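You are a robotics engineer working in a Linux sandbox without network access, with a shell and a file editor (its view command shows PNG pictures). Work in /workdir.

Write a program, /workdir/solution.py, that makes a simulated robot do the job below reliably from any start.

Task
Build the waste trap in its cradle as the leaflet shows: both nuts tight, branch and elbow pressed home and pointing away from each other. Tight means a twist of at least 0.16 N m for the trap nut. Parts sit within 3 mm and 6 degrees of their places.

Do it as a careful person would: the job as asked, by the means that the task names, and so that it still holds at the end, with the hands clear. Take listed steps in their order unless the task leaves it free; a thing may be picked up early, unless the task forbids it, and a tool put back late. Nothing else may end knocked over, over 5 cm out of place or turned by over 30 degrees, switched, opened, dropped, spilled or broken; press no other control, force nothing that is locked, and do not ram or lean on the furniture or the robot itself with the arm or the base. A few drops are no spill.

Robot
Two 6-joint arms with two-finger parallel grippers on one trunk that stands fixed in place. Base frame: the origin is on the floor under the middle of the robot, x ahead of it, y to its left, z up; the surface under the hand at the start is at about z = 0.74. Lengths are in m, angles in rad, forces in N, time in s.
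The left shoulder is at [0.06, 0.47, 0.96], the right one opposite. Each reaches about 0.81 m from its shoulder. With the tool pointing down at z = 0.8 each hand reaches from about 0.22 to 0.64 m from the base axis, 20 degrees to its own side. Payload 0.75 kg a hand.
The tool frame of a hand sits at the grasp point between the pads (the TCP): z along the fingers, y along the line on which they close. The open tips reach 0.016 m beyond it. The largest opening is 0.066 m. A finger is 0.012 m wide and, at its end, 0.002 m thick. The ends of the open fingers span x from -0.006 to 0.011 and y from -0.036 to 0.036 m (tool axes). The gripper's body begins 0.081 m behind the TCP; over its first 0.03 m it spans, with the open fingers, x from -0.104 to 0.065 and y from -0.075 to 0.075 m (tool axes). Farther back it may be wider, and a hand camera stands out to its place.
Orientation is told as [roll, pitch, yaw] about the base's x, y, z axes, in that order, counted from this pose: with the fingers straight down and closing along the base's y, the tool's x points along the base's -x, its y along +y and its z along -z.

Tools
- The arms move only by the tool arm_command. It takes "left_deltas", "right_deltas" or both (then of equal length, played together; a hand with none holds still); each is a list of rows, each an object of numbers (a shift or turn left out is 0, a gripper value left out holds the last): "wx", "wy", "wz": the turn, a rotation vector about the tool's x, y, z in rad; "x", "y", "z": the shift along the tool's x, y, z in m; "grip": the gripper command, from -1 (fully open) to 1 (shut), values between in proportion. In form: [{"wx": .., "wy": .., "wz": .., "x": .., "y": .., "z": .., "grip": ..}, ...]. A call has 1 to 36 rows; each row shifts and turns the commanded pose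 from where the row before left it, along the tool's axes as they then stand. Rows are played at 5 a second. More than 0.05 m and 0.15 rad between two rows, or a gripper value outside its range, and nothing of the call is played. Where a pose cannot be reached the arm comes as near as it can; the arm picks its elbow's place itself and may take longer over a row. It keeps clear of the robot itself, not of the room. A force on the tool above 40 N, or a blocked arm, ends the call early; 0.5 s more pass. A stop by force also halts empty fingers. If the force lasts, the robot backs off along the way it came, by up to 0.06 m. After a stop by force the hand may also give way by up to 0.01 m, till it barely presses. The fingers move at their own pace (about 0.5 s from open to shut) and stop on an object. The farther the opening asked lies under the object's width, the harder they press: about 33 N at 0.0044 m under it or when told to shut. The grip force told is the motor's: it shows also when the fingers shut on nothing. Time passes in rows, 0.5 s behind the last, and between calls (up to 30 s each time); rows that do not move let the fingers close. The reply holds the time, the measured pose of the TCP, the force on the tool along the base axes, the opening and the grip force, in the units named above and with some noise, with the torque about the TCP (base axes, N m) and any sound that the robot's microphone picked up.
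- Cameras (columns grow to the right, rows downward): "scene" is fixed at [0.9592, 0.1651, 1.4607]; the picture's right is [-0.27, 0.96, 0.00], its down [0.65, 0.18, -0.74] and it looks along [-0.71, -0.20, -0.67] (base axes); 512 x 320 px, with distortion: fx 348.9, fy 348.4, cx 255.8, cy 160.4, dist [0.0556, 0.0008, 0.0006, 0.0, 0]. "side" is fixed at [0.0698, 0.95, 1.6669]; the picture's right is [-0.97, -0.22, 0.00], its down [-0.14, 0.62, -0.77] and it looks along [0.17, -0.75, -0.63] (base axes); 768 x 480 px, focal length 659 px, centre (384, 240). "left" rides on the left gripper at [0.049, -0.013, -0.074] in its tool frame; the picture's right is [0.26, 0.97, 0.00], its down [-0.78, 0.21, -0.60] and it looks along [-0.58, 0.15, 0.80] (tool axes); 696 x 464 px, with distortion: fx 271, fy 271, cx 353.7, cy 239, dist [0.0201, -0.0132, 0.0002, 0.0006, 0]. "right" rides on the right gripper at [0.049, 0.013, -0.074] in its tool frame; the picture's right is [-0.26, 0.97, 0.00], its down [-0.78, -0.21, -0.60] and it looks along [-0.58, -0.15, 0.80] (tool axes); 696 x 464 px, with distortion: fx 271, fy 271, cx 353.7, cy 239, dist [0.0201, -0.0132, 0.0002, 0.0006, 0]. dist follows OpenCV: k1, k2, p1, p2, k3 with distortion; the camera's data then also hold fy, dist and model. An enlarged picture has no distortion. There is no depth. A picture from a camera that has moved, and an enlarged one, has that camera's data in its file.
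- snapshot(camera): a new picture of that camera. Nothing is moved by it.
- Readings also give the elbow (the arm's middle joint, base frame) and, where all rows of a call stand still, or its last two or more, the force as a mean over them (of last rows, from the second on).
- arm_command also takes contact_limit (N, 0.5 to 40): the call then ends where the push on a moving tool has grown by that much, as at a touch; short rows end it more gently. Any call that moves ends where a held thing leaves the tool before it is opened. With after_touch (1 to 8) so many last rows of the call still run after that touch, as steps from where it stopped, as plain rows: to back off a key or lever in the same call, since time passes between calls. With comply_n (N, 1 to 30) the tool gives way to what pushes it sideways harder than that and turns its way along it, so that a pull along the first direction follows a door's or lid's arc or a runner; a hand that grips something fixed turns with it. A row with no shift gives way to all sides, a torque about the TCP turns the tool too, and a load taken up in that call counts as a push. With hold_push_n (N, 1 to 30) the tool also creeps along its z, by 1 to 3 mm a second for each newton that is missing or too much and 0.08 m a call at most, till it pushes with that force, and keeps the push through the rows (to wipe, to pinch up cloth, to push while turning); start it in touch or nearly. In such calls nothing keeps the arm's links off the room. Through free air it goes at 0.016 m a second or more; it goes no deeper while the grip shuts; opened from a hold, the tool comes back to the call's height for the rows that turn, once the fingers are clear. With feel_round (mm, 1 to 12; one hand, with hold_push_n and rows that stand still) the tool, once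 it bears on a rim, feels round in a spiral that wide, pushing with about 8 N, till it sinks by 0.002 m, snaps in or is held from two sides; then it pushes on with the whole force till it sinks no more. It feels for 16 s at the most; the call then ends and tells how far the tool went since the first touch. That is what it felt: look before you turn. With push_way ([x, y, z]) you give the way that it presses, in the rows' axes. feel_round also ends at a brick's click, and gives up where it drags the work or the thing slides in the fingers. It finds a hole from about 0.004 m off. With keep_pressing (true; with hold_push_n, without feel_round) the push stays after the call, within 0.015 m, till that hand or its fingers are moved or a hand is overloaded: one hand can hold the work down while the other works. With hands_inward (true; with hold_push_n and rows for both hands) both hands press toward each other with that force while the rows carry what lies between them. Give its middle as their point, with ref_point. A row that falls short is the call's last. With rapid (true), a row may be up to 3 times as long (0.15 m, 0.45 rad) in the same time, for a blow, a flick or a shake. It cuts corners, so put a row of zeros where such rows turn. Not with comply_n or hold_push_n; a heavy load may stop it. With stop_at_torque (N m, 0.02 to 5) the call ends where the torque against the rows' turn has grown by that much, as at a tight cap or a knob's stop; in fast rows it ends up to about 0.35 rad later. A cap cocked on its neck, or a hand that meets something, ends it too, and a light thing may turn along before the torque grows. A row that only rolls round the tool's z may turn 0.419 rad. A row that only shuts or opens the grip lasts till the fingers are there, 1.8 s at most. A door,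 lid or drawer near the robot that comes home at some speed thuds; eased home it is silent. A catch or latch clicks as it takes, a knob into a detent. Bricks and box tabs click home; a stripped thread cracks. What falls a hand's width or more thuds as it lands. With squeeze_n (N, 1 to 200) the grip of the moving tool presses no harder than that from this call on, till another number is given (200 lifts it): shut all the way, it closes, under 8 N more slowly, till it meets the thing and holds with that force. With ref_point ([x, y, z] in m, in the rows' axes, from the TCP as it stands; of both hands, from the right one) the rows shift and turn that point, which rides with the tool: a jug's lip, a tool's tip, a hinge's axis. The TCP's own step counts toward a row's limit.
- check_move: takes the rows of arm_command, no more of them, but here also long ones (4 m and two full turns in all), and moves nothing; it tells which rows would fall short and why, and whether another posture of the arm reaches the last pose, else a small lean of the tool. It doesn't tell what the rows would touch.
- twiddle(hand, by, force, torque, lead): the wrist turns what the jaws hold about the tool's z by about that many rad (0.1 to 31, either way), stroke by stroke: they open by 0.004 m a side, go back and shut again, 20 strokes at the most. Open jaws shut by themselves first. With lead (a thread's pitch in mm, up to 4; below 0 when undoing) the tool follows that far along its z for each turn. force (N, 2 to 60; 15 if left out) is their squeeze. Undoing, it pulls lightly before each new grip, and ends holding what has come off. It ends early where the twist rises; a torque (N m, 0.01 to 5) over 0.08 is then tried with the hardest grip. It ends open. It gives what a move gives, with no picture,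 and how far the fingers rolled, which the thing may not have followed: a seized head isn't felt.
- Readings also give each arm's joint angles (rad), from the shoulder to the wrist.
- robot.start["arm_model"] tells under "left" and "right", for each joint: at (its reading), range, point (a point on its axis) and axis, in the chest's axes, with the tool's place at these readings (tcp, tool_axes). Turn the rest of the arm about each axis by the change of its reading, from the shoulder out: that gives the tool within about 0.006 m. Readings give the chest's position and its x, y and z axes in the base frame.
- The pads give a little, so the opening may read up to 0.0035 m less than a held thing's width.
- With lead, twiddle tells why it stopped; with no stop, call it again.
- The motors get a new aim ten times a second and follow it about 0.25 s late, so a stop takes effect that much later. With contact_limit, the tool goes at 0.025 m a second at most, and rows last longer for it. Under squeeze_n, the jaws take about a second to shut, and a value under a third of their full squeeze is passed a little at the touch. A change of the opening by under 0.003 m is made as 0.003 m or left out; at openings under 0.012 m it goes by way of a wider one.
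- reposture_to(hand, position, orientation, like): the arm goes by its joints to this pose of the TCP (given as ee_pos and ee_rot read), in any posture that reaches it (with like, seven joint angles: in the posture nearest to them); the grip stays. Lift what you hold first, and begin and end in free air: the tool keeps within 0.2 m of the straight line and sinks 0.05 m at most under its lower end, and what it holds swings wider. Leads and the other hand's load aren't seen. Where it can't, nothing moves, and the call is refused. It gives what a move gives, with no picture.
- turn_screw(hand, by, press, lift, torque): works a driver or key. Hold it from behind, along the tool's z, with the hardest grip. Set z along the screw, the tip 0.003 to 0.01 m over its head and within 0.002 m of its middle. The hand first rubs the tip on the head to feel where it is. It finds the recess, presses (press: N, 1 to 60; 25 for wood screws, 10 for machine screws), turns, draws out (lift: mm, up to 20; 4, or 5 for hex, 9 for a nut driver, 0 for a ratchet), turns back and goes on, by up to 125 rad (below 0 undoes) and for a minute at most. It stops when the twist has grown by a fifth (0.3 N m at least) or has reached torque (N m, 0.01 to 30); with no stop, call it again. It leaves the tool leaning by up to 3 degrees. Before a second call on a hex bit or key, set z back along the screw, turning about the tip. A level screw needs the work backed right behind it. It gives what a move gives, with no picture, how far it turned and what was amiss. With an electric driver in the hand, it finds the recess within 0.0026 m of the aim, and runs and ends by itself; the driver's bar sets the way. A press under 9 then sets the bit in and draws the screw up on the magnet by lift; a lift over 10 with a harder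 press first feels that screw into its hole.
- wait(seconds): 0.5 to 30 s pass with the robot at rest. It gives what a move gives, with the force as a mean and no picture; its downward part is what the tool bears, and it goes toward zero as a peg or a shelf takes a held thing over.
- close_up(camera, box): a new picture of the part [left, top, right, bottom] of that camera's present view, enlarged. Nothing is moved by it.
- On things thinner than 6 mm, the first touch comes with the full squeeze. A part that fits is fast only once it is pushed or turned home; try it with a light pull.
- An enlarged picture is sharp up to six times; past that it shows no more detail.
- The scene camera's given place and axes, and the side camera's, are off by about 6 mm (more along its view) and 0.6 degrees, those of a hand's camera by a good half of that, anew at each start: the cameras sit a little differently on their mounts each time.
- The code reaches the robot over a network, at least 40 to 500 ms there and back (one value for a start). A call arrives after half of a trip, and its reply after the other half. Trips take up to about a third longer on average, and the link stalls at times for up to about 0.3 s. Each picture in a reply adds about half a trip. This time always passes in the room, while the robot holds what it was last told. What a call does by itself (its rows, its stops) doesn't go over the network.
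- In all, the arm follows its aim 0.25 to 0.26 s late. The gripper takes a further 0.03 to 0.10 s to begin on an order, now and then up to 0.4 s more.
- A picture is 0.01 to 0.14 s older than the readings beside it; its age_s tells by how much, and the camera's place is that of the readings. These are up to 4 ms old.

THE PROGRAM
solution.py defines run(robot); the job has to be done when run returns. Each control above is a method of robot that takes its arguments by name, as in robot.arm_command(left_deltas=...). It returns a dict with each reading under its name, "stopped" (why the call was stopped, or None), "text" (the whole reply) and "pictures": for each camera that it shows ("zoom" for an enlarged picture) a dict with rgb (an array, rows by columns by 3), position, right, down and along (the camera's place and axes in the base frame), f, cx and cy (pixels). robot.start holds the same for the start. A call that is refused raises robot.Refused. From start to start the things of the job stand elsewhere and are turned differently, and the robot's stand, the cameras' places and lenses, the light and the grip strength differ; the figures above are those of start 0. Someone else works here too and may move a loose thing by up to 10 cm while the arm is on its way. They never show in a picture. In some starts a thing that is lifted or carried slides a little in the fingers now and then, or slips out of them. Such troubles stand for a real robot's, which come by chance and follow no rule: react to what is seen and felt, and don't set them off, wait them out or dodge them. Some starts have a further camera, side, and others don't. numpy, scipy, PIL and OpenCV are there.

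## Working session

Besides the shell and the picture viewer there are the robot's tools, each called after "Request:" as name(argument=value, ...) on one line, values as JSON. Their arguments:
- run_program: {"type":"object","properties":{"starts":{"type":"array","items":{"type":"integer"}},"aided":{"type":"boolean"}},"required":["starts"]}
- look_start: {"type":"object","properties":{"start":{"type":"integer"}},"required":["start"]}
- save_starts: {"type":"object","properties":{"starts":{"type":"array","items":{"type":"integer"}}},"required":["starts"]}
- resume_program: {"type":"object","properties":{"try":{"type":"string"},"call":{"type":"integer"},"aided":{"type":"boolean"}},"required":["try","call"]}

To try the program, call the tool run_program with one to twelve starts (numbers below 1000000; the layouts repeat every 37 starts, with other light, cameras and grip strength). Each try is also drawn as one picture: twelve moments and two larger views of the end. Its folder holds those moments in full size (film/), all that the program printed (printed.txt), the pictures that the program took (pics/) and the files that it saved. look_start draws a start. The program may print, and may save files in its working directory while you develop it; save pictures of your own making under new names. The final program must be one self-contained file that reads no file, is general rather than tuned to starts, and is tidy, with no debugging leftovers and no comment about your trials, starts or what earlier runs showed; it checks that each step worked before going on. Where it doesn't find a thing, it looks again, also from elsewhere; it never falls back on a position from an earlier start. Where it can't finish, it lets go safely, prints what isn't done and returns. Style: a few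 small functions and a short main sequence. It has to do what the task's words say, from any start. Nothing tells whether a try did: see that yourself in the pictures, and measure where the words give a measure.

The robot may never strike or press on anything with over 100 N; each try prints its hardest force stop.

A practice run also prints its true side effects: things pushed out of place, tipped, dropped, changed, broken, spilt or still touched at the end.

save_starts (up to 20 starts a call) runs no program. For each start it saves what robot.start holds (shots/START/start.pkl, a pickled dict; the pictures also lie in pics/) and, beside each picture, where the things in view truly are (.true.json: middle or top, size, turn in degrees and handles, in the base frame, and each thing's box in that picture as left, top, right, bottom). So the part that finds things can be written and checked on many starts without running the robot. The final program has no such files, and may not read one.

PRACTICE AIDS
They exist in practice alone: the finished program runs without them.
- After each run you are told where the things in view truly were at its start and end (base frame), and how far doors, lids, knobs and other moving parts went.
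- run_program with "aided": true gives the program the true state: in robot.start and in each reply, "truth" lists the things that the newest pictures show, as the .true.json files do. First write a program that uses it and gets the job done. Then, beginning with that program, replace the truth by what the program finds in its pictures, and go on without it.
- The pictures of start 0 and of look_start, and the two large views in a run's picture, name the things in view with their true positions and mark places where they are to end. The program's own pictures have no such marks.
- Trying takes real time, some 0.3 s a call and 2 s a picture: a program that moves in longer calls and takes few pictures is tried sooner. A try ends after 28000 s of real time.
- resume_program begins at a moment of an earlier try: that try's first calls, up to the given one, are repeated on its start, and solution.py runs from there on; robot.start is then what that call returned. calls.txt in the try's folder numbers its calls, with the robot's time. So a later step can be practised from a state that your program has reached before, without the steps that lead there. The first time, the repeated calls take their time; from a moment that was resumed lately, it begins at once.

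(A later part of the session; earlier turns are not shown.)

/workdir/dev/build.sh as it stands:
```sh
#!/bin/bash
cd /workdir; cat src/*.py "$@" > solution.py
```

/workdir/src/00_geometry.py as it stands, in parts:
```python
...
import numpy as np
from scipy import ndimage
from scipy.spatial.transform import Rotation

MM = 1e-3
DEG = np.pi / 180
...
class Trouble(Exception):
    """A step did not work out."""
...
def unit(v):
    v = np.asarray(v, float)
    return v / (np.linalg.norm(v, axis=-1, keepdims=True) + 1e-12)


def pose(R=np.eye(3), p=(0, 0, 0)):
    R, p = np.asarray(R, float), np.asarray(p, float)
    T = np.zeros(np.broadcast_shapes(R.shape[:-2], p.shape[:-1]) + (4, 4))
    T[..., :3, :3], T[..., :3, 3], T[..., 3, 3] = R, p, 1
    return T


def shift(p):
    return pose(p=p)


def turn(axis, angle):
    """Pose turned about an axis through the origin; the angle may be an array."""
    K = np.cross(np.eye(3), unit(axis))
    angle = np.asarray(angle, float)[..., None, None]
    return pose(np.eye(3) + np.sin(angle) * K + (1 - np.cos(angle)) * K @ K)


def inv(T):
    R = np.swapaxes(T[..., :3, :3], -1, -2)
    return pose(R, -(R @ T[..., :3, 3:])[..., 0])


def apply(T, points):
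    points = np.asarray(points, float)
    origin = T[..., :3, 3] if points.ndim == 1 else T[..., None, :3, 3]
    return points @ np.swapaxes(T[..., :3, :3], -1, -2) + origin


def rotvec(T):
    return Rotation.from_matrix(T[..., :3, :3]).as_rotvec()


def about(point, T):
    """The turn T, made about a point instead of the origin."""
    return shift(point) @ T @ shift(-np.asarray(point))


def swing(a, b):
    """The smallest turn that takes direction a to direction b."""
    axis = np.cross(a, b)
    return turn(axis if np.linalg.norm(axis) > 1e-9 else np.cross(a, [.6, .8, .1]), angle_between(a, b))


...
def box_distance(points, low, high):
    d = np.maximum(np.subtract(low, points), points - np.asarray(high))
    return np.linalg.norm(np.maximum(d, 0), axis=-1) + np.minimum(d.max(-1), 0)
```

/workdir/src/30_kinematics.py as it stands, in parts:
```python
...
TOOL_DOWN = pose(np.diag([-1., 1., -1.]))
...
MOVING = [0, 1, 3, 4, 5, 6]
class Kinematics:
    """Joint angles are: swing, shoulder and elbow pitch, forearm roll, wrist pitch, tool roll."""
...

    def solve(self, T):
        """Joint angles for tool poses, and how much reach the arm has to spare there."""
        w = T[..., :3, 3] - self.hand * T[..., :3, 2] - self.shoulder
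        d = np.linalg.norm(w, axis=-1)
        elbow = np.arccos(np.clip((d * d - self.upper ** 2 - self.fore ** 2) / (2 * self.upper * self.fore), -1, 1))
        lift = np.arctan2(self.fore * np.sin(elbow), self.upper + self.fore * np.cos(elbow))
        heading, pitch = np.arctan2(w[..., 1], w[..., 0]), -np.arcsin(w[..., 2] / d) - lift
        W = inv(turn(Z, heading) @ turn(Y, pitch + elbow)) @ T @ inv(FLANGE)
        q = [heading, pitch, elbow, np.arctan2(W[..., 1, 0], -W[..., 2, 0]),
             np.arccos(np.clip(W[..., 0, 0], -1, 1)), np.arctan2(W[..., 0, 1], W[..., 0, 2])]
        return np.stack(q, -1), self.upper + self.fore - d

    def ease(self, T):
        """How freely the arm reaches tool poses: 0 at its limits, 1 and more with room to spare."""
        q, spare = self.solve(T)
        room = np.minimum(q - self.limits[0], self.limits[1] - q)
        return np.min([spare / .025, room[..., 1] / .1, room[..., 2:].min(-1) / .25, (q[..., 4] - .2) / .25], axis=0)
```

View /workdir/pics/a.png

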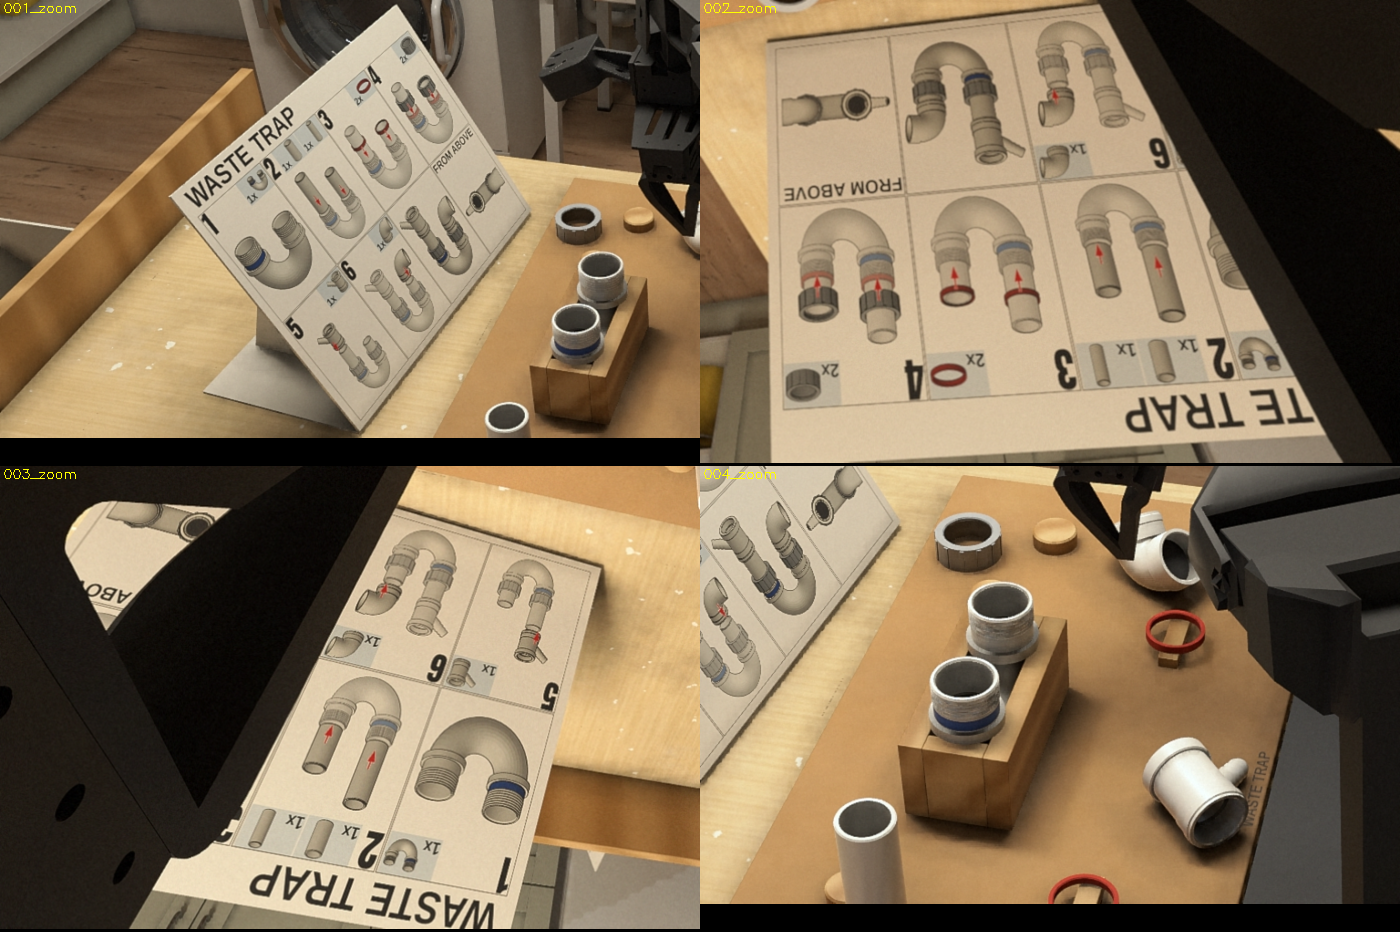

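```bash
cd /workdir && cat > src/10_shapes.py <<'E'
# ---------------------------------------------------------------- shapes

class Shape:
    """A solid made of lathed pieces: (profile of (radius, height), origin, axis, with rims?), in mm."""

    def __init__(self, *pieces):
        self.pieces = pieces
        rims, bands = [], []
        for profile, origin, axis, with_rims in pieces:
            T, corners = shift(np.multiply(origin, MM)) @ swing(Z, axis), np.multiply(profile, MM)
            sides = np.roll(corners, -1, 0) - corners
            normals = unit(sides[:, ::-1] * [1, -1])
            for (r, h), side, before, normal in zip(corners, sides, np.roll(normals, 1, 0), normals):
                if with_rims and r > 0 and before[0] * normal[1] - before[1] * normal[0] > .45:
                    out = (T @ turn(Z, np.linspace(0, 2 * np.pi, int(np.pi * r / MM), endpoint=False)))[:, :3, 0]
                    n = unit(before + normal)
                    rims.append(np.c_[apply(T, h * Z) + r * out, np.cross(axis, out), n[0] * out + n[1] * T[:3, 2]])
                count = round(np.linalg.norm(side) / (2 * MM)) if normal[0] > .8 else 0
                for part in (np.arange(count) + .5) / max(count, 1):
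                    bands.append(np.r_[apply(T, (h + part * side[1]) * Z), axis, r + part * side[0], normal])
        self.rims, self.bands = np.vstack(rims), np.array(bands)
        spread = self.bands[:, 6:7] * np.sqrt(np.maximum(1 - self.bands[:, 3:6] ** 2, 0))
        extent = np.vstack([self.rims[:, :3], self.bands[:, :3] + spread, self.bands[:, :3] - spread])
        self.low, self.high = extent.min(0) - 4 * MM, extent.max(0) + 4 * MM
        self.middle, self.radius = (self.low + self.high) / 2, np.linalg.norm(self.high - self.low) / 2

    @functools.cached_property
    def solid(self):
        """Occupancy on a grid of millimetres."""
        grid = np.stack(np.meshgrid(*map(np.arange, self.low / MM, self.high / MM), indexing="ij"), -1)
        solid = np.zeros(grid.shape[:3], bool)
        for profile, origin, axis, _ in self.pieces:
            section = cv2.fillPoly(np.zeros((1000, 200), np.uint8), [np.int32(np.add(profile, [0, 100]) * 4)], 1)
            h = (grid - origin) @ np.asarray(axis, float)
            r = np.sqrt(np.maximum(((grid - origin) ** 2).sum(-1) - h * h, 0))
            solid |= section[np.int32(4 * h + 400.5).clip(0, 999), np.int32(4 * r + .5).clip(0, 199)] > 0
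        return solid

    @functools.cached_property
    def field(self):
        return (ndimage.distance_transform_edt(~self.solid) - ndimage.distance_transform_edt(self.solid)) * MM

    @functools.cached_property
    def skin(self):
        """Points spread over the surface."""
        cells = np.argwhere(self.solid & ~ndimage.binary_erosion(self.solid))
        return self.low + MM * cells[np.unique(cells // 5, axis=0, return_index=True)[1]]

    def cell(self, points):
        index = np.clip(np.int32((points - self.low) / MM + .5), 0, np.subtract(self.solid.shape, 1))
        return index[..., 0], index[..., 1], index[..., 2]

    def distance(self, points):
        return self.field[self.cell(points)] + np.maximum(box_distance(points, self.low, self.high), 0)

    def hides(self, points, eye):
        """Whether the solid lies between the points and the eye."""
        way = unit(eye - points)
        first = np.maximum(((self.middle - points) * way).sum(1) - self.radius, 0)
        steps = first[:, None, None] + np.arange(0, 2 * self.radius, 1.5 * MM)[:, None]
        return self.solid[self.cell(points[:, None] + steps * way[:, None])].any(1)

    def edges(self, eye):
        """Points, tangents and normals along the rims and outlines that can be seen from the eye."""
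        centre, axis, r, out, up = np.split(self.bands, [3, 6, 7, 8], axis=1)
        h = ((eye - centre) * axis).sum(1, keepdims=True)
        across = eye - centre - h * axis
        cos = (r * out - h * up) / (out * np.linalg.norm(across, axis=1, keepdims=True) + 1e-9)
        edges = [self.rims]
        for side in (1, -1):
            e = cos * unit(across) + side * np.sqrt(np.maximum(1 - cos * cos, 0)) * np.cross(axis, unit(across))
            edges.append(np.c_[centre + r * e, out * axis - up * e, out * e + up * axis][np.abs(cos[:, 0]) < .97])
        edges = np.vstack(edges)
        return edges[~self.hides(edges[:, :3] + 1.1 * MM * edges[:, 6:], eye)]


def lathe(profile, origin=(0, 0, 0), axis=Z, with_rims=True):
    return profile, origin, axis, with_rims


def pipe_shape(length):
    return Shape(lathe([(16.8, 0), (19.2, 0), (20, 1), (20, length - 1), (19.2, length), (16.8, length)]))


def elbow_shape():
    disc = [(0, -2.8), (22.2, -2.8), (22.2, 2.8), (0, 2.8)]
    arc = [lathe(disc, (26.2 * (1 - np.cos(a)), 0, 20 + 26.2 * np.sin(a)), (np.sin(a), 0, np.cos(a)), False)
           for a in (np.arange(12) + .5) * np.pi / 24]
    outlet = lathe([(21.3, 26.2), (24.1, 26.2), (24.1, 44.2), (21.3, 44.2)], (0, 0, 46.2), X)
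    return Shape(lathe(SOCKET + [(21.3, 20.1)]), outlet, *arc)


SOCKET = [(21.3, 0), (24.1, 0), (24.1, 2.2), (25.15, 3), (25.15, 8), (24.1, 9), (24.1, 20.1)]
MOUTH = [(21.05, -28), (18.5, -28), (18.5, -38), (27, -38), (27, -30), (23.45, -30), (23.45, 0), (21.05, 0)]
BEND = Shape(lathe(MOUTH, (0, 45, 0)), lathe(MOUTH, (0, -45, 0)))
LONG_PIPE, SHORT_PIPE = pipe_shape(105), pipe_shape(72)
WASHER = Shape(lathe([(21, 0), (24, 0), (24, 7), (21, 7), (20.4, 6), (20.4, 1)]))
NUT = Shape(lathe([(24.7, 0), (27.6, 0), (27.6, 23), (21.3, 23), (20.35, 21.8), (20.35, 19.5), (24.7, 19.5)]))
BRANCH = Shape(lathe(SOCKET + [(23.1, 20.1), (23.1, 53.25), (26, 53.25), (26, 64), (20, 64), (20, 22), (21.3, 22)]),
               lathe([(0, 20), (8.5, 20), (6.5, 63), (0, 63)], (0, 0, 24), (np.cos(30 * DEG), 0, .5)))
ELBOW = elbow_shape()


class Thing:
    """A shape at a pose."""

    def __init__(self, shape, at):
        self.shape, self.at = shape, at

    @property
    def middle(self):
        return apply(self.at, self.shape.middle)

    def distance(self, points):
        return self.shape.distance(apply(inv(self.at), points))


E
cat > src/20_vision.py <<'E'
# ---------------------------------------------------------------- fitting shapes to pictures

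class View:
    """A picture without distortion, taken from the camera pose `at`."""

    def __init__(self, picture, at, blind=()):
        self.rgb, self.at, self.eye = picture["rgb"], at, at[:3, 3]
        self.f, self.centre = picture["f"], np.array([picture["cx"], picture["cy"]]) - .5
        self.free = np.ones(self.rgb.shape[:2], np.uint8)
        for points in blind:
            cv2.fillConvexPoly(self.free, cv2.convexHull(np.int32(self.project(points).clip(-2e4, 2e4))), 0)
        self.free[:4] = self.free[-4:] = self.free[:, :4] = self.free[:, -4:] = 0

    @functools.cached_property
    def contrast(self):
        """Squared relative gradient with its angle doubled, so that both signs of an edge agree."""
        r, g, b = cv2.split(cv2.GaussianBlur(np.float32(self.rgb), (0, 0), 1.2))
        layers = np.dstack([(r + g + b) / 3, 1.2 * (b - g), 1.2 * (g - r)])
        light = cv2.GaussianBlur(cv2.dilate(layers[..., 0], np.ones((11, 11))), (0, 0), 2) + 10
        slope = (cv2.Sobel(layers, -1, 1, 0) + 1j * cv2.Sobel(layers, -1, 0, 1)) / 8
        doubled = (slope * slope).sum(2) / light ** 2
        return cv2.GaussianBlur(np.float32(np.dstack([doubled.real, doubled.imag])), (0, 0), .8)

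    def project(self, points):
        local = apply(inv(self.at), points)
        return self.f * local[..., :2] / np.maximum(local[..., 2:], MM) + self.centre

    def ray(self, pixels):
        flat = (np.asarray(pixels) - self.centre) / self.f
        return unit(np.concatenate([flat, np.ones_like(flat[..., :1])], -1) @ self.at[:3, :3].T)

    def scale(self, point):
        """Pixels per metre at a point."""
        return self.f / max(apply(inv(self.at), point)[2], MM)

    def sample(self, image, points):
        u, v = np.moveaxis(np.int32(self.project(points).clip(0, np.subtract(image.shape[1::-1], 1)) + .5), -1, 0)
        return image[v, u]

    def visible(self, thing, others=()):
        """Edge points and tangents of a thing, in its own frame, that nothing hides."""
        edges = thing.shape.edges(apply(inv(thing.at), self.eye))
        edges = edges[self.sample(self.free, apply(thing.at, edges[:, :3])) > 0]
        for other in others:
            lifted = apply(inv(other.at) @ thing.at, edges[:, :3] + 1.1 * MM * edges[:, 6:])
            edges = edges[~other.shape.hides(lifted, apply(inv(other.at), self.eye))]
        return edges[:, :3], edges[:, 3:6]

    def nearest_edges(self, points, tangents, width):
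        """Normals in the picture, pixels along them to the nearest edge, and the trust in each."""
        pixels = self.project(points)
        normal = unit(self.project(points + 1e-4 * tangents) - pixels)[:, ::-1] * [1, -1]
        steps = np.linspace(-3 * width, 3 * width, max(13, int(6 * width) | 1))
        probes = np.float32(pixels[:, None] + steps[:, None] * normal[:, None])
        doubled = cv2.remap(self.contrast, probes[..., 0], probes[..., 1], cv2.INTER_LINEAR)
        nu, nv = normal[:, :1], normal[:, 1:]
        strength = np.sqrt(np.maximum(doubled[..., 0] * (nu * nu - nv * nv) + doubled[..., 1] * 2 * nu * nv, 0))
        a, b, c = strength[:, :-2], strength[:, 1:-1], strength[:, 2:]
        peak = (b >= a) & (b > c)
        offset = peak * (steps[1:-1] + (steps[1] - steps[0]) * .5 * (a - c) / np.minimum(a - 2 * b + c, -1e-9))
        trust = peak * b * b / (b * b + .012 ** 2) * np.exp(-.5 * (offset / width) ** 2)
        best = np.arange(len(points)), trust.argmax(1)
        return normal, offset[best], trust[best]

    def fit(self, thing, others=(), widths=(2.5, 1.6, 1, .6, .4), freedom=(.02, .3)):
        """The thing moved onto the picture's edges, and the share of its edges that were found."""
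        shape, T = thing.shape, thing.at
        stiffness = np.diag(np.repeat(freedom, 3) ** -2.)
        for width in np.maximum(np.multiply(widths, MM * self.scale(thing.middle)), 1.2):
            local, tangents = self.visible(Thing(shape, T), others)
            if len(local) < 25:
                return thing, 0.
            for _ in range(3):
                points, middle = apply(T, local), apply(T, shape.middle)
                normal, offset, trust = self.nearest_edges(points, tangents @ T[:3, :3].T, width)
                seen = apply(inv(self.at), points)
                slope = np.c_[normal, -(normal * seen[:, :2]).sum(1) / seen[:, 2]] * self.f / seen[:, 2:]
                slope = slope @ self.at[:3, :3].T
                J = np.c_[slope, np.cross(points - middle, slope)]
                weighted = J.T * trust / (2 * width) ** 2
                back = np.r_[thing.middle - middle, rotvec(thing.at @ inv(T))]
                step = np.linalg.solve(weighted @ J + stiffness, weighted @ offset + stiffness @ back)
                T = shift(step[:3]) @ about(middle, spin(step[3:])) @ T
        return Thing(shape, T), trust.mean()

    def slide(self, thing, span, others=(), spins=(0,)):
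        """For turns of the thing about the line of sight: its best place within span, with a score."""
        cell = 1.5 * MM * self.scale(thing.middle)
        field = self.coarse(round(cell, 1))
        local, tangents = self.visible(thing, others)
        found, reach = [], int(span / (1.5 * MM))
        for angle in spins if len(local) >= 25 else ():
            T = about(thing.middle, turn(thing.middle - self.eye, angle)) @ thing.at
            pixels = self.project(apply(T, local))
            tu, tv = (self.project(apply(T, local + 1e-4 * tangents)) - pixels).T
            weight = np.hypot(tu, tv) / np.hypot(tu, tv).max()
            cells = np.int32(((pixels + .5) / round(cell, 1)).clip(-30, np.subtract(field.shape[1::-1], 211))) + 120
            low, high = cells.min(0), cells.max(0) + 1
            kernel = np.zeros((*(high - low)[::-1], 2), np.float32)
            doubled = -weight * np.exp(2j * np.arctan2(tv, tu))
            np.add.at(kernel, tuple((cells - low).T[::-1]), np.c_[doubled.real, doubled.imag])
            window = field[low[1] - reach:high[1] + reach, low[0] - reach:high[0] + reach]
            _, score, _, place = cv2.minMaxLoc(cv2.matchTemplate(window, kernel, cv2.TM_CCORR))
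            moved = shift(self.at[:3, :2] @ np.subtract(place, reach) * 1.5 * MM) @ T
            found.append((Thing(thing.shape, moved), score / weight.sum() ** .7))
        return found

    @functools.lru_cache(8)
    def coarse(self, cell):
        """Edge directions in cells of so many pixels, with a wide empty border."""
        size = np.linalg.norm(self.contrast, axis=2, keepdims=True)
        field = cv2.GaussianBlur(self.contrast / (size + .015 ** 2) * self.free[..., None], (0, 0), cell)
        return np.pad(cv2.resize(field, None, fx=1 / cell, fy=1 / cell), ((120, 120), (120, 120), (0, 0)))

    def track(self, thing, others=(), span=.03):
        """Like fit, for a thing whose place is known only within span."""
        guesses = [thing]
        for depth in (-.5, 0, .5):
            moved = Thing(thing.shape, shift(depth * span * unit(thing.middle - self.eye)) @ thing.at)
            guesses += [guess for guess, _ in self.slide(moved, span, others)]
        return max((self.fit(guess, others) for guess in guesses), key=lambda result: result[1])


E
python3 - <<'E'
import re
p='/workdir/src/00_geometry.py'; s=open(p).read()
s=s.replace('''def inv(T):''','''def spin(vector):
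    return turn(vector, np.linalg.norm(vector))


def inv(T):''')
s=s.replace("from scipy import ndimage\n","from scipy import ndimage\nfrom scipy.optimize import least_squares\n")
open(p,'w').write(s)
p='/workdir/src/30_kinematics.py'; s=open(p).read()
s=s.replace('''    def solve(self, T):
        """Joint angles for tool poses, and how much reach the arm has to spare there."""''','''    def solve(self, T, wrist=1):
        """Joint angles for tool poses, with the wrist bent down (1) or up (-1), and the reach to spare."""''')
s=s.replace('''        q = [heading, pitch, elbow, np.arctan2(W[..., 1, 0], -W[..., 2, 0]),
             np.arccos(np.clip(W[..., 0, 0], -1, 1)), np.arctan2(W[..., 0, 1], W[..., 0, 2])]''','''        q = [heading, pitch, elbow, np.arctan2(wrist * W[..., 1, 0], -wrist * W[..., 2, 0]),
             wrist * np.arccos(np.clip(W[..., 0, 0], -1, 1)), np.arctan2(wrist * W[..., 0, 1], wrist * W[..., 0, 2])]''')
s=s.replace('''    def ease(self, T):''','''    def ease(self, T, wrist=1):''').replace("q, spare = self.solve(T)\n","q, spare = self.solve(T, wrist)\n").replace("(q[..., 4] - .2) / .25","(wrist * q[..., 4] - .2) / .25")
open(p,'w').write(s)
E
python3 - <<'E'
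import pickle,time,sys
sys.path.insert(0,'/workdir/dev')
exec(''.join(open(f'/workdir/src/{f}').read() for f in('00_geometry.py','10_shapes.py','20_vision.py','30_kinematics.py')))
import json
def load(path):
    p=json.load(open(path[:-4]+'.json')); p['rgb']=cv2.imread(path)[...,::-1].copy()
    return View(p,pose(Rotation.from_matrix(np.c_[p['right'],p['down'],p['along']]).as_matrix(),p['position']))
for sh,c,fs in((BEND,[.4,0,.863],(4,7,11,14)),(WASHER,[.29,.15,.768],(42,45)),(LONG_PIPE,[.421,.192,.758],(49,52)),(NUT,[.488,-.234,.758],(17,21))):
  for i in fs:
    v=load(f'/workdir/runs/010_start0/pics/{i:03d}_zoom.png'); t=time.time()
    th,s=v.track(Thing(sh,shift(c))); print(i,round(s,2),((th.at[:3,3]-c)*1000).round(1),(rotvec(th.at)/DEG).round(1),round(time.time()-t,2),round(v.scale(c)*MM,1))
s=pickle.load(open('/workdir/shots/0/start.pkl','rb')); print(s.keys()); print(s['arm_model']['left']['range'],s['arm_model']['left']['at'])
E
head -c 1500 runs/010_start0/log.txt
```

```text
4 0.66 [ 2.5 -1.3  6.2] [-0.9 -0.5 -0.1] 0.47 3.2
7 0.73 [2.2 0.6 8.5] [-0.4 -1.  -0. ] 0.26 3.2
11 0.51 [-0.9  3.2  2. ] [ 0.7 -0.7  1.8] 0.25 3.1
14 0.51 [-3.9 -2.  -0.7] [-0.   0.1  1.1] 0.24 3.2
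42 0.89 [ 8.9 10.9 -7.6] [ 3.1 -1.9 -0.2] 0.19 6.5
45 0.96 [  2.2   1.9 -10.1] [ 2.1 -1.4 -2.5] 0.18 6.6
49 0.81 [ 6.9 16.8 -6. ] [ 3.7 -1.4 -3.7] 0.17 2.6
52 0.86 [ -5.    0.7 -11.5] [ 2.4 -0.1  1.6] 0.23 2.9
17 0.87 [ 0.8 -1.9  5.4] [-1.5 -0.1 -2.4] 0.28 5.5
21 0.86 [-1.8  1.6  3.7] [-1.  -0.1  1.7] 0.26 5.6
dict_keys(['stopped', 'text', 't', 'left_ee_pos', 'left_ee_rot', 'left_contact_force', 'left_moment', 'left_finger_gap', 'left_finger_force', 'left_joint angles', 'left_elbow', 'right_ee_pos', 'right_ee_rot', 'right_contact_force', 'right_moment', 'right_finger_gap', 'right_finger_force', 'right_joint angles', 'right_elbow', 'chest position', 'chest axes', 'pictures', 'arm_model'])
[[-3.05433, 3.05433], [-1.81514, 1.22173], [0.0, 0.0], [0.03491, 3.10669], [-3.05433, 3.05433], [-1.8326, 2.19911], [-3.05433, 3.05433]] [1.04737, 0.2152, 0.0, 1.26484, -0.00192, 1.67133, 1.0465]
```

```bash
cd /workdir && cat > src/40_arm.py <<'E'
# ---------------------------------------------------------------- one arm

TICK = 1.6e-3
OPEN = .066


class Arm:
    """Moves an arm exactly in spite of its soft joints, and takes pictures with its camera."""

    def __init__(self, robot, name):
        self.robot, self.name = robot, name
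        self.kin = Kinematics(robot.start["arm_model"][name], robot.start["chest position"])
        self.note(robot.start)
        picture = robot.start["pictures"][name]
        axes = np.transpose([picture[key] for key in ("right", "down", "along")])
        self.mount = inv(self.kin.tool(self.q)) @ pose(Rotation.from_matrix(axes).as_matrix(), picture["position"])
        self.lens = {key: picture[key] for key in ("f", "cx", "cy", "rgb")}
        self.lead = np.array([[3, 10, 3, 4, 4, 6], [-3, -22, -10, -4, -4, -6]]) * 1e-3
        self.bias = np.zeros(6)
        self.aim = self.q

    def note(self, reply):
        self.q = (np.array(reply[self.name + "_joint angles"])[MOVING] - self.kin.zero) * self.kin.sign
        self.gap = reply[self.name + "_finger_gap"]
        self.reply = reply

    @property
    def wrist(self):
        return 1 if self.q[4] >= 0 else -1

    @property
    def tool(self):
        return self.kin.tool(self.q + self.bias)

    def joints(self, T, wrist=None):
        return self.kin.solve(T, wrist or self.wrist)[0] - self.bias

    def jump(self, q):
        """Goes to joint angles by the joints."""
        T, like = self.kin.tool(q), np.insert(q * self.kin.sign + self.kin.zero, 2, 0)
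        angles = Rotation.from_matrix((T @ TOOL_DOWN)[:3, :3]).as_euler("xyz")
        self.note(self.robot.reposture_to(hand=self.name, position=T[:3, 3].tolist(), orientation=angles.tolist(),
                                          like=like.tolist()))
        self.aim = q

    def play(self, aims, **options):
        """Commands a series of joint angles. Tells whether all of them were played."""
        steps = []
        for a, b in zip([self.aim, *aims], aims):
            step = inv(self.kin.tool(a)) @ self.kin.tool(b)
            count = int(max(np.linalg.norm(step[:3, 3]) / .04, np.linalg.norm(rotvec(step)) / .13)) + 1
            steps += list(np.linspace(a, b, count + 1)[1:])
        for first in range(0, len(steps), 36):
            poses = self.kin.tool(np.array([self.aim, *steps[first:first + 36]]))
            rows = [dict(zip(("x", "y", "z", "wx", "wy", "wz"), map(float, [*T[:3, 3], *rotvec(T)])))
                    for T in inv(poses[:-1]) @ poses[1:]]
            self.note(self.robot.arm_command(**{self.name + "_deltas": rows}, **options))
            self.aim = steps[first + len(rows) - 1]
            if self.reply["stopped"] or "out of reach" in self.reply["text"]:
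                self.jump(self.q)
                return False
        return True

    def glide(self, path, **options):
        """Follows joint angles through free air, leading each joint by what friction holds back."""
        before = last = self.q
        lead, way, aims = self.aim - self.q, np.zeros(6, int), []
        for q in path:
            moves = np.abs(q - last) > .6 * TICK
            way, last = np.where(moves, np.sign(q - last), way), np.where(moves, q, last)
            lead = np.where(way > 0, self.lead[0], np.where(way < 0, self.lead[1], lead))
            aims.append(last + lead)
        done = self.play(aims + aims[-1:], **options)
        if done:
            stuck = np.abs(self.q - before) < .5 * TICK
            self.lead = np.where([way > 0, way < 0], self.aim - self.q + stuck * way * TICK, self.lead)
        return done

    def line(self, T, pace=.012):
        """Joint angles along the straight way to a tool pose."""
        start = self.tool
        way, twist = T[:3, 3] - start[:3, 3], rotvec(T @ inv(start))
        count = int(max(np.linalg.norm(way), .15 * np.linalg.norm(twist)) / pace) + 1
        parts = np.arange(1, count + 1) / count
        turned = turn(twist, parts * np.linalg.norm(twist))[:, :3, :3] @ start[:3, :3]
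        return self.joints(pose(turned, start[:3, 3] + parts[:, None] * way))

    def settle(self, T, within=.6 * MM, tries=6):
        """Brings the tool to a pose nearby."""
        for _ in range(tries):
            if not self.glide(self.line(T)):
                raise Trouble("the arm was stopped")
            miss = inv(T) @ self.tool
            if np.linalg.norm(miss[:3, 3]) + .06 * np.linalg.norm(rotvec(miss)) < within + .3 * MM:
                break

    def grip(self, gap, **options):
        rows = [{"grip": float(np.clip(1 - 2 * gap / OPEN, -1, 1))}, {}]
        self.note(self.robot.arm_command(**{self.name + "_deltas": rows}, **options))

    def look(self, points=None, margin=.02):
        """An enlarged picture that shows the points, or the camera's whole view."""
        height, width = self.lens["rgb"].shape[:2]
        low, high = np.zeros(2), np.array([width, height], float)
        if points is not None:
            whole = View(self.lens, self.tool @ self.mount)
            pixels, border = whole.project(points), margin * whole.scale(np.mean(points, 0))
            size = high * np.clip(((np.ptp(pixels, axis=0) + 2 * border) / high).max(), 1 / 6, 1)
            low = np.clip((pixels.min(0) + pixels.max(0) - size) / 2, 0, high - size)
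            high = low + size
        self.note(self.robot.close_up(camera=self.name, box=[int(v) for v in (*low, *high)]))
        return View(self.reply["pictures"]["zoom"], self.tool @ self.mount,
                    [apply(self.tool, finger) for finger in finger_hulls(self.gap)])


def finger_hulls(gap):
    """Corners of both fingers in the tool frame, a little larger than they are."""
    corners = np.array([(x, y, z) for z, xs, ys in ((17, (-2, 10), (-1, 4)), (-6, (-6, 15), (-1, 11)),
                                                    (-48, (-26, 28), (-1, 24))) for x in xs for y in ys]) * MM
    return [(corners + Y * gap / 2) * [1, side, 1] for side in (1, -1)]


E
cat > dev/rec.py <<'E'

import pickle, time
np.set_printoptions(precision=2,suppress=True,linewidth=200)
LOG=open('log.txt','w')
def log(*a): print(*a,file=LOG,flush=True)
def truth(robot):
    out={}
    for t in robot.start['truth'] if isinstance(robot.start['truth'],list) else []:
        out.setdefault(t['name'],[]).append(t)
    return out
NP=[0]
def draw(view,things,tag=''):
    im=view.rgb[...,::-1].copy()
    for th in things:
        P,_=view.visible(th,[o for o in things if o is not th])
        for u in view.project(apply(th.at,P)): cv2.circle(im,tuple(np.rint(u*16).astype(int)),10,(0,255,0),-1,cv2.LINE_AA,4)
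    for c in cv2.findContours(view.free,cv2.RETR_LIST,cv2.CHAIN_APPROX_SIMPLE)[0]: cv2.polylines(im,[c],True,(255,0,0))
    NP[0]+=1; cv2.imwrite(f'v{NP[0]:03d}_{tag}.jpg',im)
def outward(arm,p,tilt,dyaw=0,roll=0):
    d=np.subtract(p,arm.kin.shoulder)
    return shift(p)@turn(Z,np.arctan2(d[1],d[0])+dyaw*DEG)@turn(Y,-tilt*DEG)@TOOL_DOWN@turn(Z,roll*DEG)
E
cat > dev/x1.py <<'E'
def run(robot):
    rng=np.random.default_rng(0); data=[]
    T=[t for t in robot.start['truth'] if t['name']=='trap bend'][0]['centre']; B=np.array([T[0],T[1],.863])
    for name in('left','right'):
        arm=Arm(robot,name); home=arm.q; arm.jump(arm.q)
        other=Arm(robot,'right' if name=='left' else 'left')
        if name=='left': other.jump(other.joints(outward(other,[.3,-.4,1.05],0)))
        n=0
        while n<14:
            roll=rng.uniform(-120,120) if n%2 else rng.uniform(-30,30)
            Tt=outward(arm,B+[rng.uniform(-.12,.03),rng.uniform(-.1,.1),rng.uniform(.06,.18)],rng.uniform(-10,45),rng.uniform(-40,40),roll)
            v=View(arm.lens,Tt@arm.mount,[apply(Tt,f) for f in finger_hulls(OPEN)])
            if arm.kin.ease(Tt)<.7 or not v.sample(v.free,apply(shift(B),BEND.skin)).all(): continue
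            n+=1
            arm.jump(arm.joints(Tt))
            for k in range(5):
                arm.glide(arm.line(Tt)); m=inv(Tt)@arm.tool
                log(name,n,k,'e',(arm.q-arm.joints(Tt))*1e3,'lead',(arm.aim-arm.q)*1e3,'mm',round(np.linalg.norm(m[:3,3])*1e3,1))
                data.append(('f',name,arm.q,arm.aim,arm.reply[name+'_contact_force'],arm.reply[name+'_moment']))
                if np.abs(arm.q-arm.joints(Tt)).max()<TICK: break
            v=arm.look(apply(shift(B),BEND.skin),.025); th,s=v.track(Thing(BEND,shift(B)))
            log('  fit',s,(th.at[:3,3]-B)*1e3,rotvec(th.at)/DEG); draw(v,[th])
            data.append(('v',name,arm.q,arm.aim,inv(v.at)@th.at,s,arm.mount,arm.reply['pictures']['zoom']))
        arm.jump(arm.joints(outward(arm,[.3,.4 if name=='left' else -.4,1.05],0)))
    pickle.dump((B,data),open('log.pkl','wb'))
E
dev/build.sh dev/rec.py dev/x1.py
```

```text
(no output)
```

Request:
run_program(starts=[0,1,4], aided=true)

```text
start 0: the program crashed; ended at 10 s after 9 calls; force stops 0; side effects: none; picture: runs/012_start0/film.png
truly, at the start (base frame, m): long pipe middle [0.421, 0.192, 0.81], turned -56.0 degrees; sealing washer middle [0.29, 0.15, 0.771], turned -90.0 degrees; short pipe middle [0.231, -0.214, 0.794], turned 109.0 degrees; sealing washer middle [0.29, -0.15, 0.771], turned -90.0 degrees; trap nut middle [0.261, 0.258, 0.769], turned 30.0 degrees; appliance branch middle [0.224, 0.03, 0.777], turned 43.0 degrees; trap nut middle [0.488, -0.234, 0.769], turned -174.0 degrees; outlet elbow middle [0.327, -0.232, 0.782], turned 158.0 degrees; trap bend middle [0.4, 0.0, 0.811], turned -90.0 degrees; waste trap board middle [0.36, 0.0, 0.782], turned -90.0 degrees; leaflet middle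 [0.686, -0.085, 0.873], turned -96.0 degrees
truly, at the end (base frame, m): long pipe middle [0.421, 0.192, 0.81], turned -56.0 degrees; sealing washer middle [0.29, 0.15, 0.771], turned -90.0 degrees; short pipe middle [0.231, -0.214, 0.794], turned 109.0 degrees; sealing washer middle [0.29, -0.15, 0.771], turned -90.0 degrees; trap nut middle [0.261, 0.258, 0.769], turned 30.0 degrees; appliance branch middle [0.224, 0.03, 0.777], turned 43.0 degrees; trap nut middle [0.488, -0.234, 0.769], turned -174.0 degrees; outlet elbow middle [0.327, -0.232, 0.782], turned 158.0 degrees; trap bend middle [0.4, 0.0, 0.811], turned -90.0 degrees; waste trap board middle [0.36, 0.0, 0.782], turned -90.0 degrees; leaflet middle [0.686, -0.085, 0.873], turned -96.0 degrees
Traceback (most recent call last):
  File "solution.py", line 549, in run
    v=arm.look(apply(shift(B),BEND.skin),.025); th,s=v.track(Thing(BEND,shift(B)))
  File "solution.py", line 496, in look
    self.note(self.robot.close_up(camera=self.name, box=[int(v) for v in (*low, *high)]))
    ~~~~~~~~~^^^^^^^^^^^^^^^^^^^^^^^^^^^^^^^^^^^^^^^^^^^^^^^^^^^^^^^^^^^^^^^^^^^^^^^^^^^^
  File "solution.py", line 408, in note
    self.q = (np.array(reply[self.name + "_joint angles"])[MOVING] - self.kin.zero) * self.kin.sign
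                       ~~~~~^^^^^^^^^^^^^^^^^^^^^^^^^^^^^
KeyError: 'left_joint angles'

start 1: the program crashed; ended at 11 s after 9 calls; force stops 0; side effects: none; picture: runs/012_start1/film.png
truly, at the start (base frame, m): long pipe middle [0.394, 0.16, 0.81], turned -110.0 degrees; sealing washer middle [0.29, 0.15, 0.771], turned -90.0 degrees; short pipe middle [0.504, 0.056, 0.794], turned -111.0 degrees; sealing washer middle [0.29, -0.15, 0.771], turned -90.0 degrees; trap nut middle [0.245, 0.349, 0.769], turned 100.0 degrees; appliance branch middle [0.308, 0.07, 0.777], turned 176.0 degrees; trap nut middle [0.223, -0.244, 0.769], turned -68.0 degrees; outlet elbow middle [0.457, -0.222, 0.78], turned -61.0 degrees; trap bend middle [0.4, 0.0, 0.811], turned -90.0 degrees; waste trap board middle [0.36, 0.0, 0.782], turned -90.0 degrees; leaflet middle [0.693, 0.031, 0.873], turned -100.0 degrees
truly, at the end (base frame, m): long pipe middle [0.394, 0.16, 0.81], turned -110.0 degrees; sealing washer middle [0.29, 0.15, 0.771], turned -90.0 degrees; short pipe middle [0.504, 0.056, 0.794], turned -111.0 degrees; sealing washer middle [0.29, -0.15, 0.771], turned -90.0 degrees; trap nut middle [0.245, 0.349, 0.769], turned 100.0 degrees; appliance branch middle [0.308, 0.07, 0.777], turned 176.0 degrees; trap nut middle [0.223, -0.244, 0.769], turned -68.0 degrees; outlet elbow middle [0.457, -0.222, 0.78], turned -61.0 degrees; trap bend middle [0.4, 0.0, 0.811], turned -90.0 degrees; waste trap board middle [0.36, 0.0, 0.782], turned -90.0 degrees; leaflet middle [0.693, 0.031, 0.873], turned -100.0 degrees
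Traceback (most recent call last):
  File "solution.py", line 549, in run
    v=arm.look(apply(shift(B),BEND.skin),.025); th,s=v.track(Thing(BEND,shift(B)))
  File "solution.py", line 496, in look
    self.note(self.robot.close_up(camera=self.name, box=[int(v) for v in (*low, *high)]))
    ~~~~~~~~~^^^^^^^^^^^^^^^^^^^^^^^^^^^^^^^^^^^^^^^^^^^^^^^^^^^^^^^^^^^^^^^^^^^^^^^^^^^^
  File "solution.py", line 408, in note
    self.q = (np.array(reply[self.name + "_joint angles"])[MOVING] - self.kin.zero) * self.kin.sign
                       ~~~~~^^^^^^^^^^^^^^^^^^^^^^^^^^^^^
KeyError: 'left_joint angles'

start 4: the program crashed; ended at 9 s after 9 calls; force stops 0; side effects: none; picture: runs/012_start4/film.png
truly, at the start (base frame, m): long pipe middle [0.488, 0.338, 0.81], turned -84.0 degrees; sealing washer middle [0.29, 0.2, 0.771], turned -90.0 degrees; short pipe middle [0.286, -0.285, 0.794], turned -31.0 degrees; sealing washer middle [0.29, -0.1, 0.771], turned -90.0 degrees; trap nut middle [0.267, 0.098, 0.769], turned -82.0 degrees; appliance branch middle [0.373, 0.178, 0.777], turned 120.0 degrees; trap nut middle [0.337, -0.184, 0.769], turned -6.0 degrees; outlet elbow middle [0.484, 0.053, 0.782], turned -115.0 degrees; trap bend middle [0.4, 0.05, 0.811], turned -90.0 degrees; waste trap board middle [0.36, 0.05, 0.782], turned -90.0 degrees; leaflet middle [0.682, 0.007, 0.873], turned -85.0 degrees
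truly, at the end (base frame, m): long pipe middle [0.488, 0.338, 0.81], turned -84.0 degrees; sealing washer middle [0.29, 0.2, 0.771], turned -90.0 degrees; short pipe middle [0.286, -0.285, 0.794], turned -31.0 degrees; sealing washer middle [0.29, -0.1, 0.771], turned -90.0 degrees; trap nut middle [0.267, 0.098, 0.769], turned -82.0 degrees; appliance branch middle [0.373, 0.178, 0.777], turned 120.0 degrees; trap nut middle [0.337, -0.184, 0.769], turned -6.0 degrees; outlet elbow middle [0.484, 0.053, 0.782], turned -115.0 degrees; trap bend middle [0.4, 0.05, 0.811], turned -90.0 degrees; waste trap board middle [0.36, 0.05, 0.782], turned -90.0 degrees; leaflet middle [0.682, 0.007, 0.873], turned -85.0 degrees
Traceback (most recent call last):
  File "solution.py", line 549, in run
    v=arm.look(apply(shift(B),BEND.skin),.025); th,s=v.track(Thing(BEND,shift(B)))
  File "solution.py", line 496, in look
    self.note(self.robot.close_up(camera=self.name, box=[int(v) for v in (*low, *high)]))
    ~~~~~~~~~^^^^^^^^^^^^^^^^^^^^^^^^^^^^^^^^^^^^^^^^^^^^^^^^^^^^^^^^^^^^^^^^^^^^^^^^^^^^
  File "solution.py", line 408, in note
    self.q = (np.array(reply[self.name + "_joint angles"])[MOVING] - self.kin.zero) * self.kin.sign
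                       ~~~~~^^^^^^^^^^^^^^^^^^^^^^^^^^^^^
KeyError: 'left_joint angles'
```

```bash
cd /workdir && python3 - <<'E'
p='src/40_arm.py'; s=open(p).read()
s=s.replace('''        self.note(self.robot.close_up(camera=self.name, box=[int(v) for v in (*low, *high)]))
        return View(self.reply["pictures"]["zoom"], self.tool @ self.mount,
                    [apply(self.tool, finger) for finger in finger_hulls(self.gap)])''','''        picture = self.robot.close_up(camera=self.name, box=[int(v) for v in (*low, *high)])["pictures"]["zoom"]
        return View(picture, self.tool @ self.mount, [apply(self.tool, finger) for finger in finger_hulls(self.gap)])''')
open(p,'w').write(s)
p='dev/x1.py'; s=open(p).read()
s=s.replace("arm.reply['pictures']['zoom']","v.rgb,v.f,v.centre")
open(p,'w').write(s)
E
dev/build.sh dev/rec.py dev/x1.py; cat runs/012_start0/log.txt; cat runs/012_start0/calls.txt | cut -c1-200
```

```text
left 1 0 e [  2.01  14.61   1.52 -12.48   7.09  15.94] lead [ -5.01 -36.61   0.58   8.48 -11.09  -9.94] mm 8.7
left 1 1 e [-4.99  0.61  1.52  8.52 -2.91 -9.06] lead [ -1.63 -37.22 -11.52  -4.52  -8.19   3.06] mm 1.8
left 1 2 e [ 0.01 -1.39 -0.48  8.52  4.09 -7.06] lead [  2.99 -35.22 -12.63  -0.03  -0.09  -2.87] mm 1.0
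left 1 3 e [ 2.01 12.61 -2.48 -3.48 -6.91  3.94] lead [  0.99  -2.61 -10.63   1.85  -1.28  -6.81] mm 4.6
left 1 4 e [ 2.01  0.61 -0.48 -5.48 -2.91  3.94] lead [ -3.64 -37.82   1.06   0.97   2.81  -0.87] mm 0.8
1 0.8 s reposture_to
2 2.3 s reposture_to
3 4.6 s reposture_to
4 5.8 s arm_command
5 6.7 s arm_command
6 7.7 s arm_command
7 8.6 s arm_command
8 9.6 s arm_command
9 9.6 s close_up
```

Request:
run_program(starts=[0,1,4], aided=true)

```text
start 0: the program ran to its end; ended at 204 s after 201 calls; force stops 0; side effects: none; picture: runs/013_start0/film.png
truly, at the start (base frame, m): long pipe middle [0.421, 0.192, 0.81], turned -56.0 degrees; sealing washer middle [0.29, 0.15, 0.771], turned -90.0 degrees; short pipe middle [0.231, -0.214, 0.794], turned 109.0 degrees; sealing washer middle [0.29, -0.15, 0.771], turned -90.0 degrees; trap nut middle [0.261, 0.258, 0.769], turned 30.0 degrees; appliance branch middle [0.224, 0.03, 0.777], turned 43.0 degrees; trap nut middle [0.488, -0.234, 0.769], turned -174.0 degrees; outlet elbow middle [0.327, -0.232, 0.782], turned 158.0 degrees; trap bend middle [0.4, 0.0, 0.811], turned -90.0 degrees; waste trap board middle [0.36, 0.0, 0.782], turned -90.0 degrees; leaflet middle [0.686, -0.085, 0.873], turned -96.0 degrees
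truly, at the end (base frame, m): long pipe middle [0.421, 0.192, 0.81], turned -56.0 degrees; sealing washer middle [0.29, 0.15, 0.771], turned -90.0 degrees; short pipe middle [0.231, -0.214, 0.794], turned 109.0 degrees; sealing washer middle [0.29, -0.15, 0.771], turned -90.0 degrees; trap nut middle [0.261, 0.258, 0.769], turned 30.0 degrees; appliance branch middle [0.224, 0.03, 0.777], turned 43.0 degrees; trap nut middle [0.488, -0.234, 0.769], turned -174.0 degrees; outlet elbow middle [0.327, -0.232, 0.782], turned 158.0 degrees

start 1: the program ran to its end; ended at 224 s after 201 calls; force stops 0; side effects: none; picture: runs/013_start1/film.png
truly, at the start (base frame, m): long pipe middle [0.394, 0.16, 0.81], turned -110.0 degrees; sealing washer middle [0.29, 0.15, 0.771], turned -90.0 degrees; short pipe middle [0.504, 0.056, 0.794], turned -111.0 degrees; sealing washer middle [0.29, -0.15, 0.771], turned -90.0 degrees; trap nut middle [0.245, 0.349, 0.769], turned 100.0 degrees; appliance branch middle [0.308, 0.07, 0.777], turned 176.0 degrees; trap nut middle [0.223, -0.244, 0.769], turned -68.0 degrees; outlet elbow middle [0.457, -0.222, 0.78], turned -61.0 degrees; trap bend middle [0.4, 0.0, 0.811], turned -90.0 degrees; waste trap board middle [0.36, 0.0, 0.782], turned -90.0 degrees; leaflet middle [0.693, 0.031, 0.873], turned -100.0 degrees
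truly, at the end (base frame, m): long pipe middle [0.394, 0.16, 0.81], turned -110.0 degrees; sealing washer middle [0.29, 0.15, 0.771], turned -90.0 degrees; short pipe middle [0.504, 0.056, 0.794], turned -111.0 degrees; sealing washer middle [0.29, -0.15, 0.771], turned -90.0 degrees; trap nut middle [0.245, 0.349, 0.769], turned 100.0 degrees; appliance branch middle [0.308, 0.07, 0.777], turned 176.0 degrees; trap nut middle [0.223, -0.244, 0.769], turned -68.0 degrees; outlet elbow middle [0.457, -0.222, 0.78], turned -61.0 degrees

start 4: the program ran to its end; ended at 214 s after 201 calls; force stops 0; side effects: none; picture: runs/013_start4/film.png
truly, at the start (base frame, m): long pipe middle [0.488, 0.338, 0.81], turned -84.0 degrees; sealing washer middle [0.29, 0.2, 0.771], turned -90.0 degrees; short pipe middle [0.286, -0.285, 0.794], turned -31.0 degrees; sealing washer middle [0.29, -0.1, 0.771], turned -90.0 degrees; trap nut middle [0.267, 0.098, 0.769], turned -82.0 degrees; appliance branch middle [0.373, 0.178, 0.777], turned 120.0 degrees; trap nut middle [0.337, -0.184, 0.769], turned -6.0 degrees; outlet elbow middle [0.484, 0.053, 0.782], turned -115.0 degrees; trap bend middle [0.4, 0.05, 0.811], turned -90.0 degrees; waste trap board middle [0.36, 0.05, 0.782], turned -90.0 degrees; leaflet middle [0.682, 0.007, 0.873], turned -85.0 degrees
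truly, at the end (base frame, m): long pipe middle [0.488, 0.338, 0.81], turned -84.0 degrees; sealing washer middle [0.29, 0.2, 0.771], turned -90.0 degrees; short pipe middle [0.286, -0.285, 0.794], turned -31.0 degrees; sealing washer middle [0.29, -0.1, 0.771], turned -90.0 degrees; trap nut middle [0.267, 0.098, 0.769], turned -82.0 degrees; appliance branch middle [0.373, 0.178, 0.777], turned 120.0 degrees; trap nut middle [0.337, -0.184, 0.769], turned -6.0 degrees; outlet elbow middle [0.484, 0.053, 0.782], turned -115.0 degrees; trap bend middle [0.4, 0.05, 0.811], turned -90.0 degrees
```

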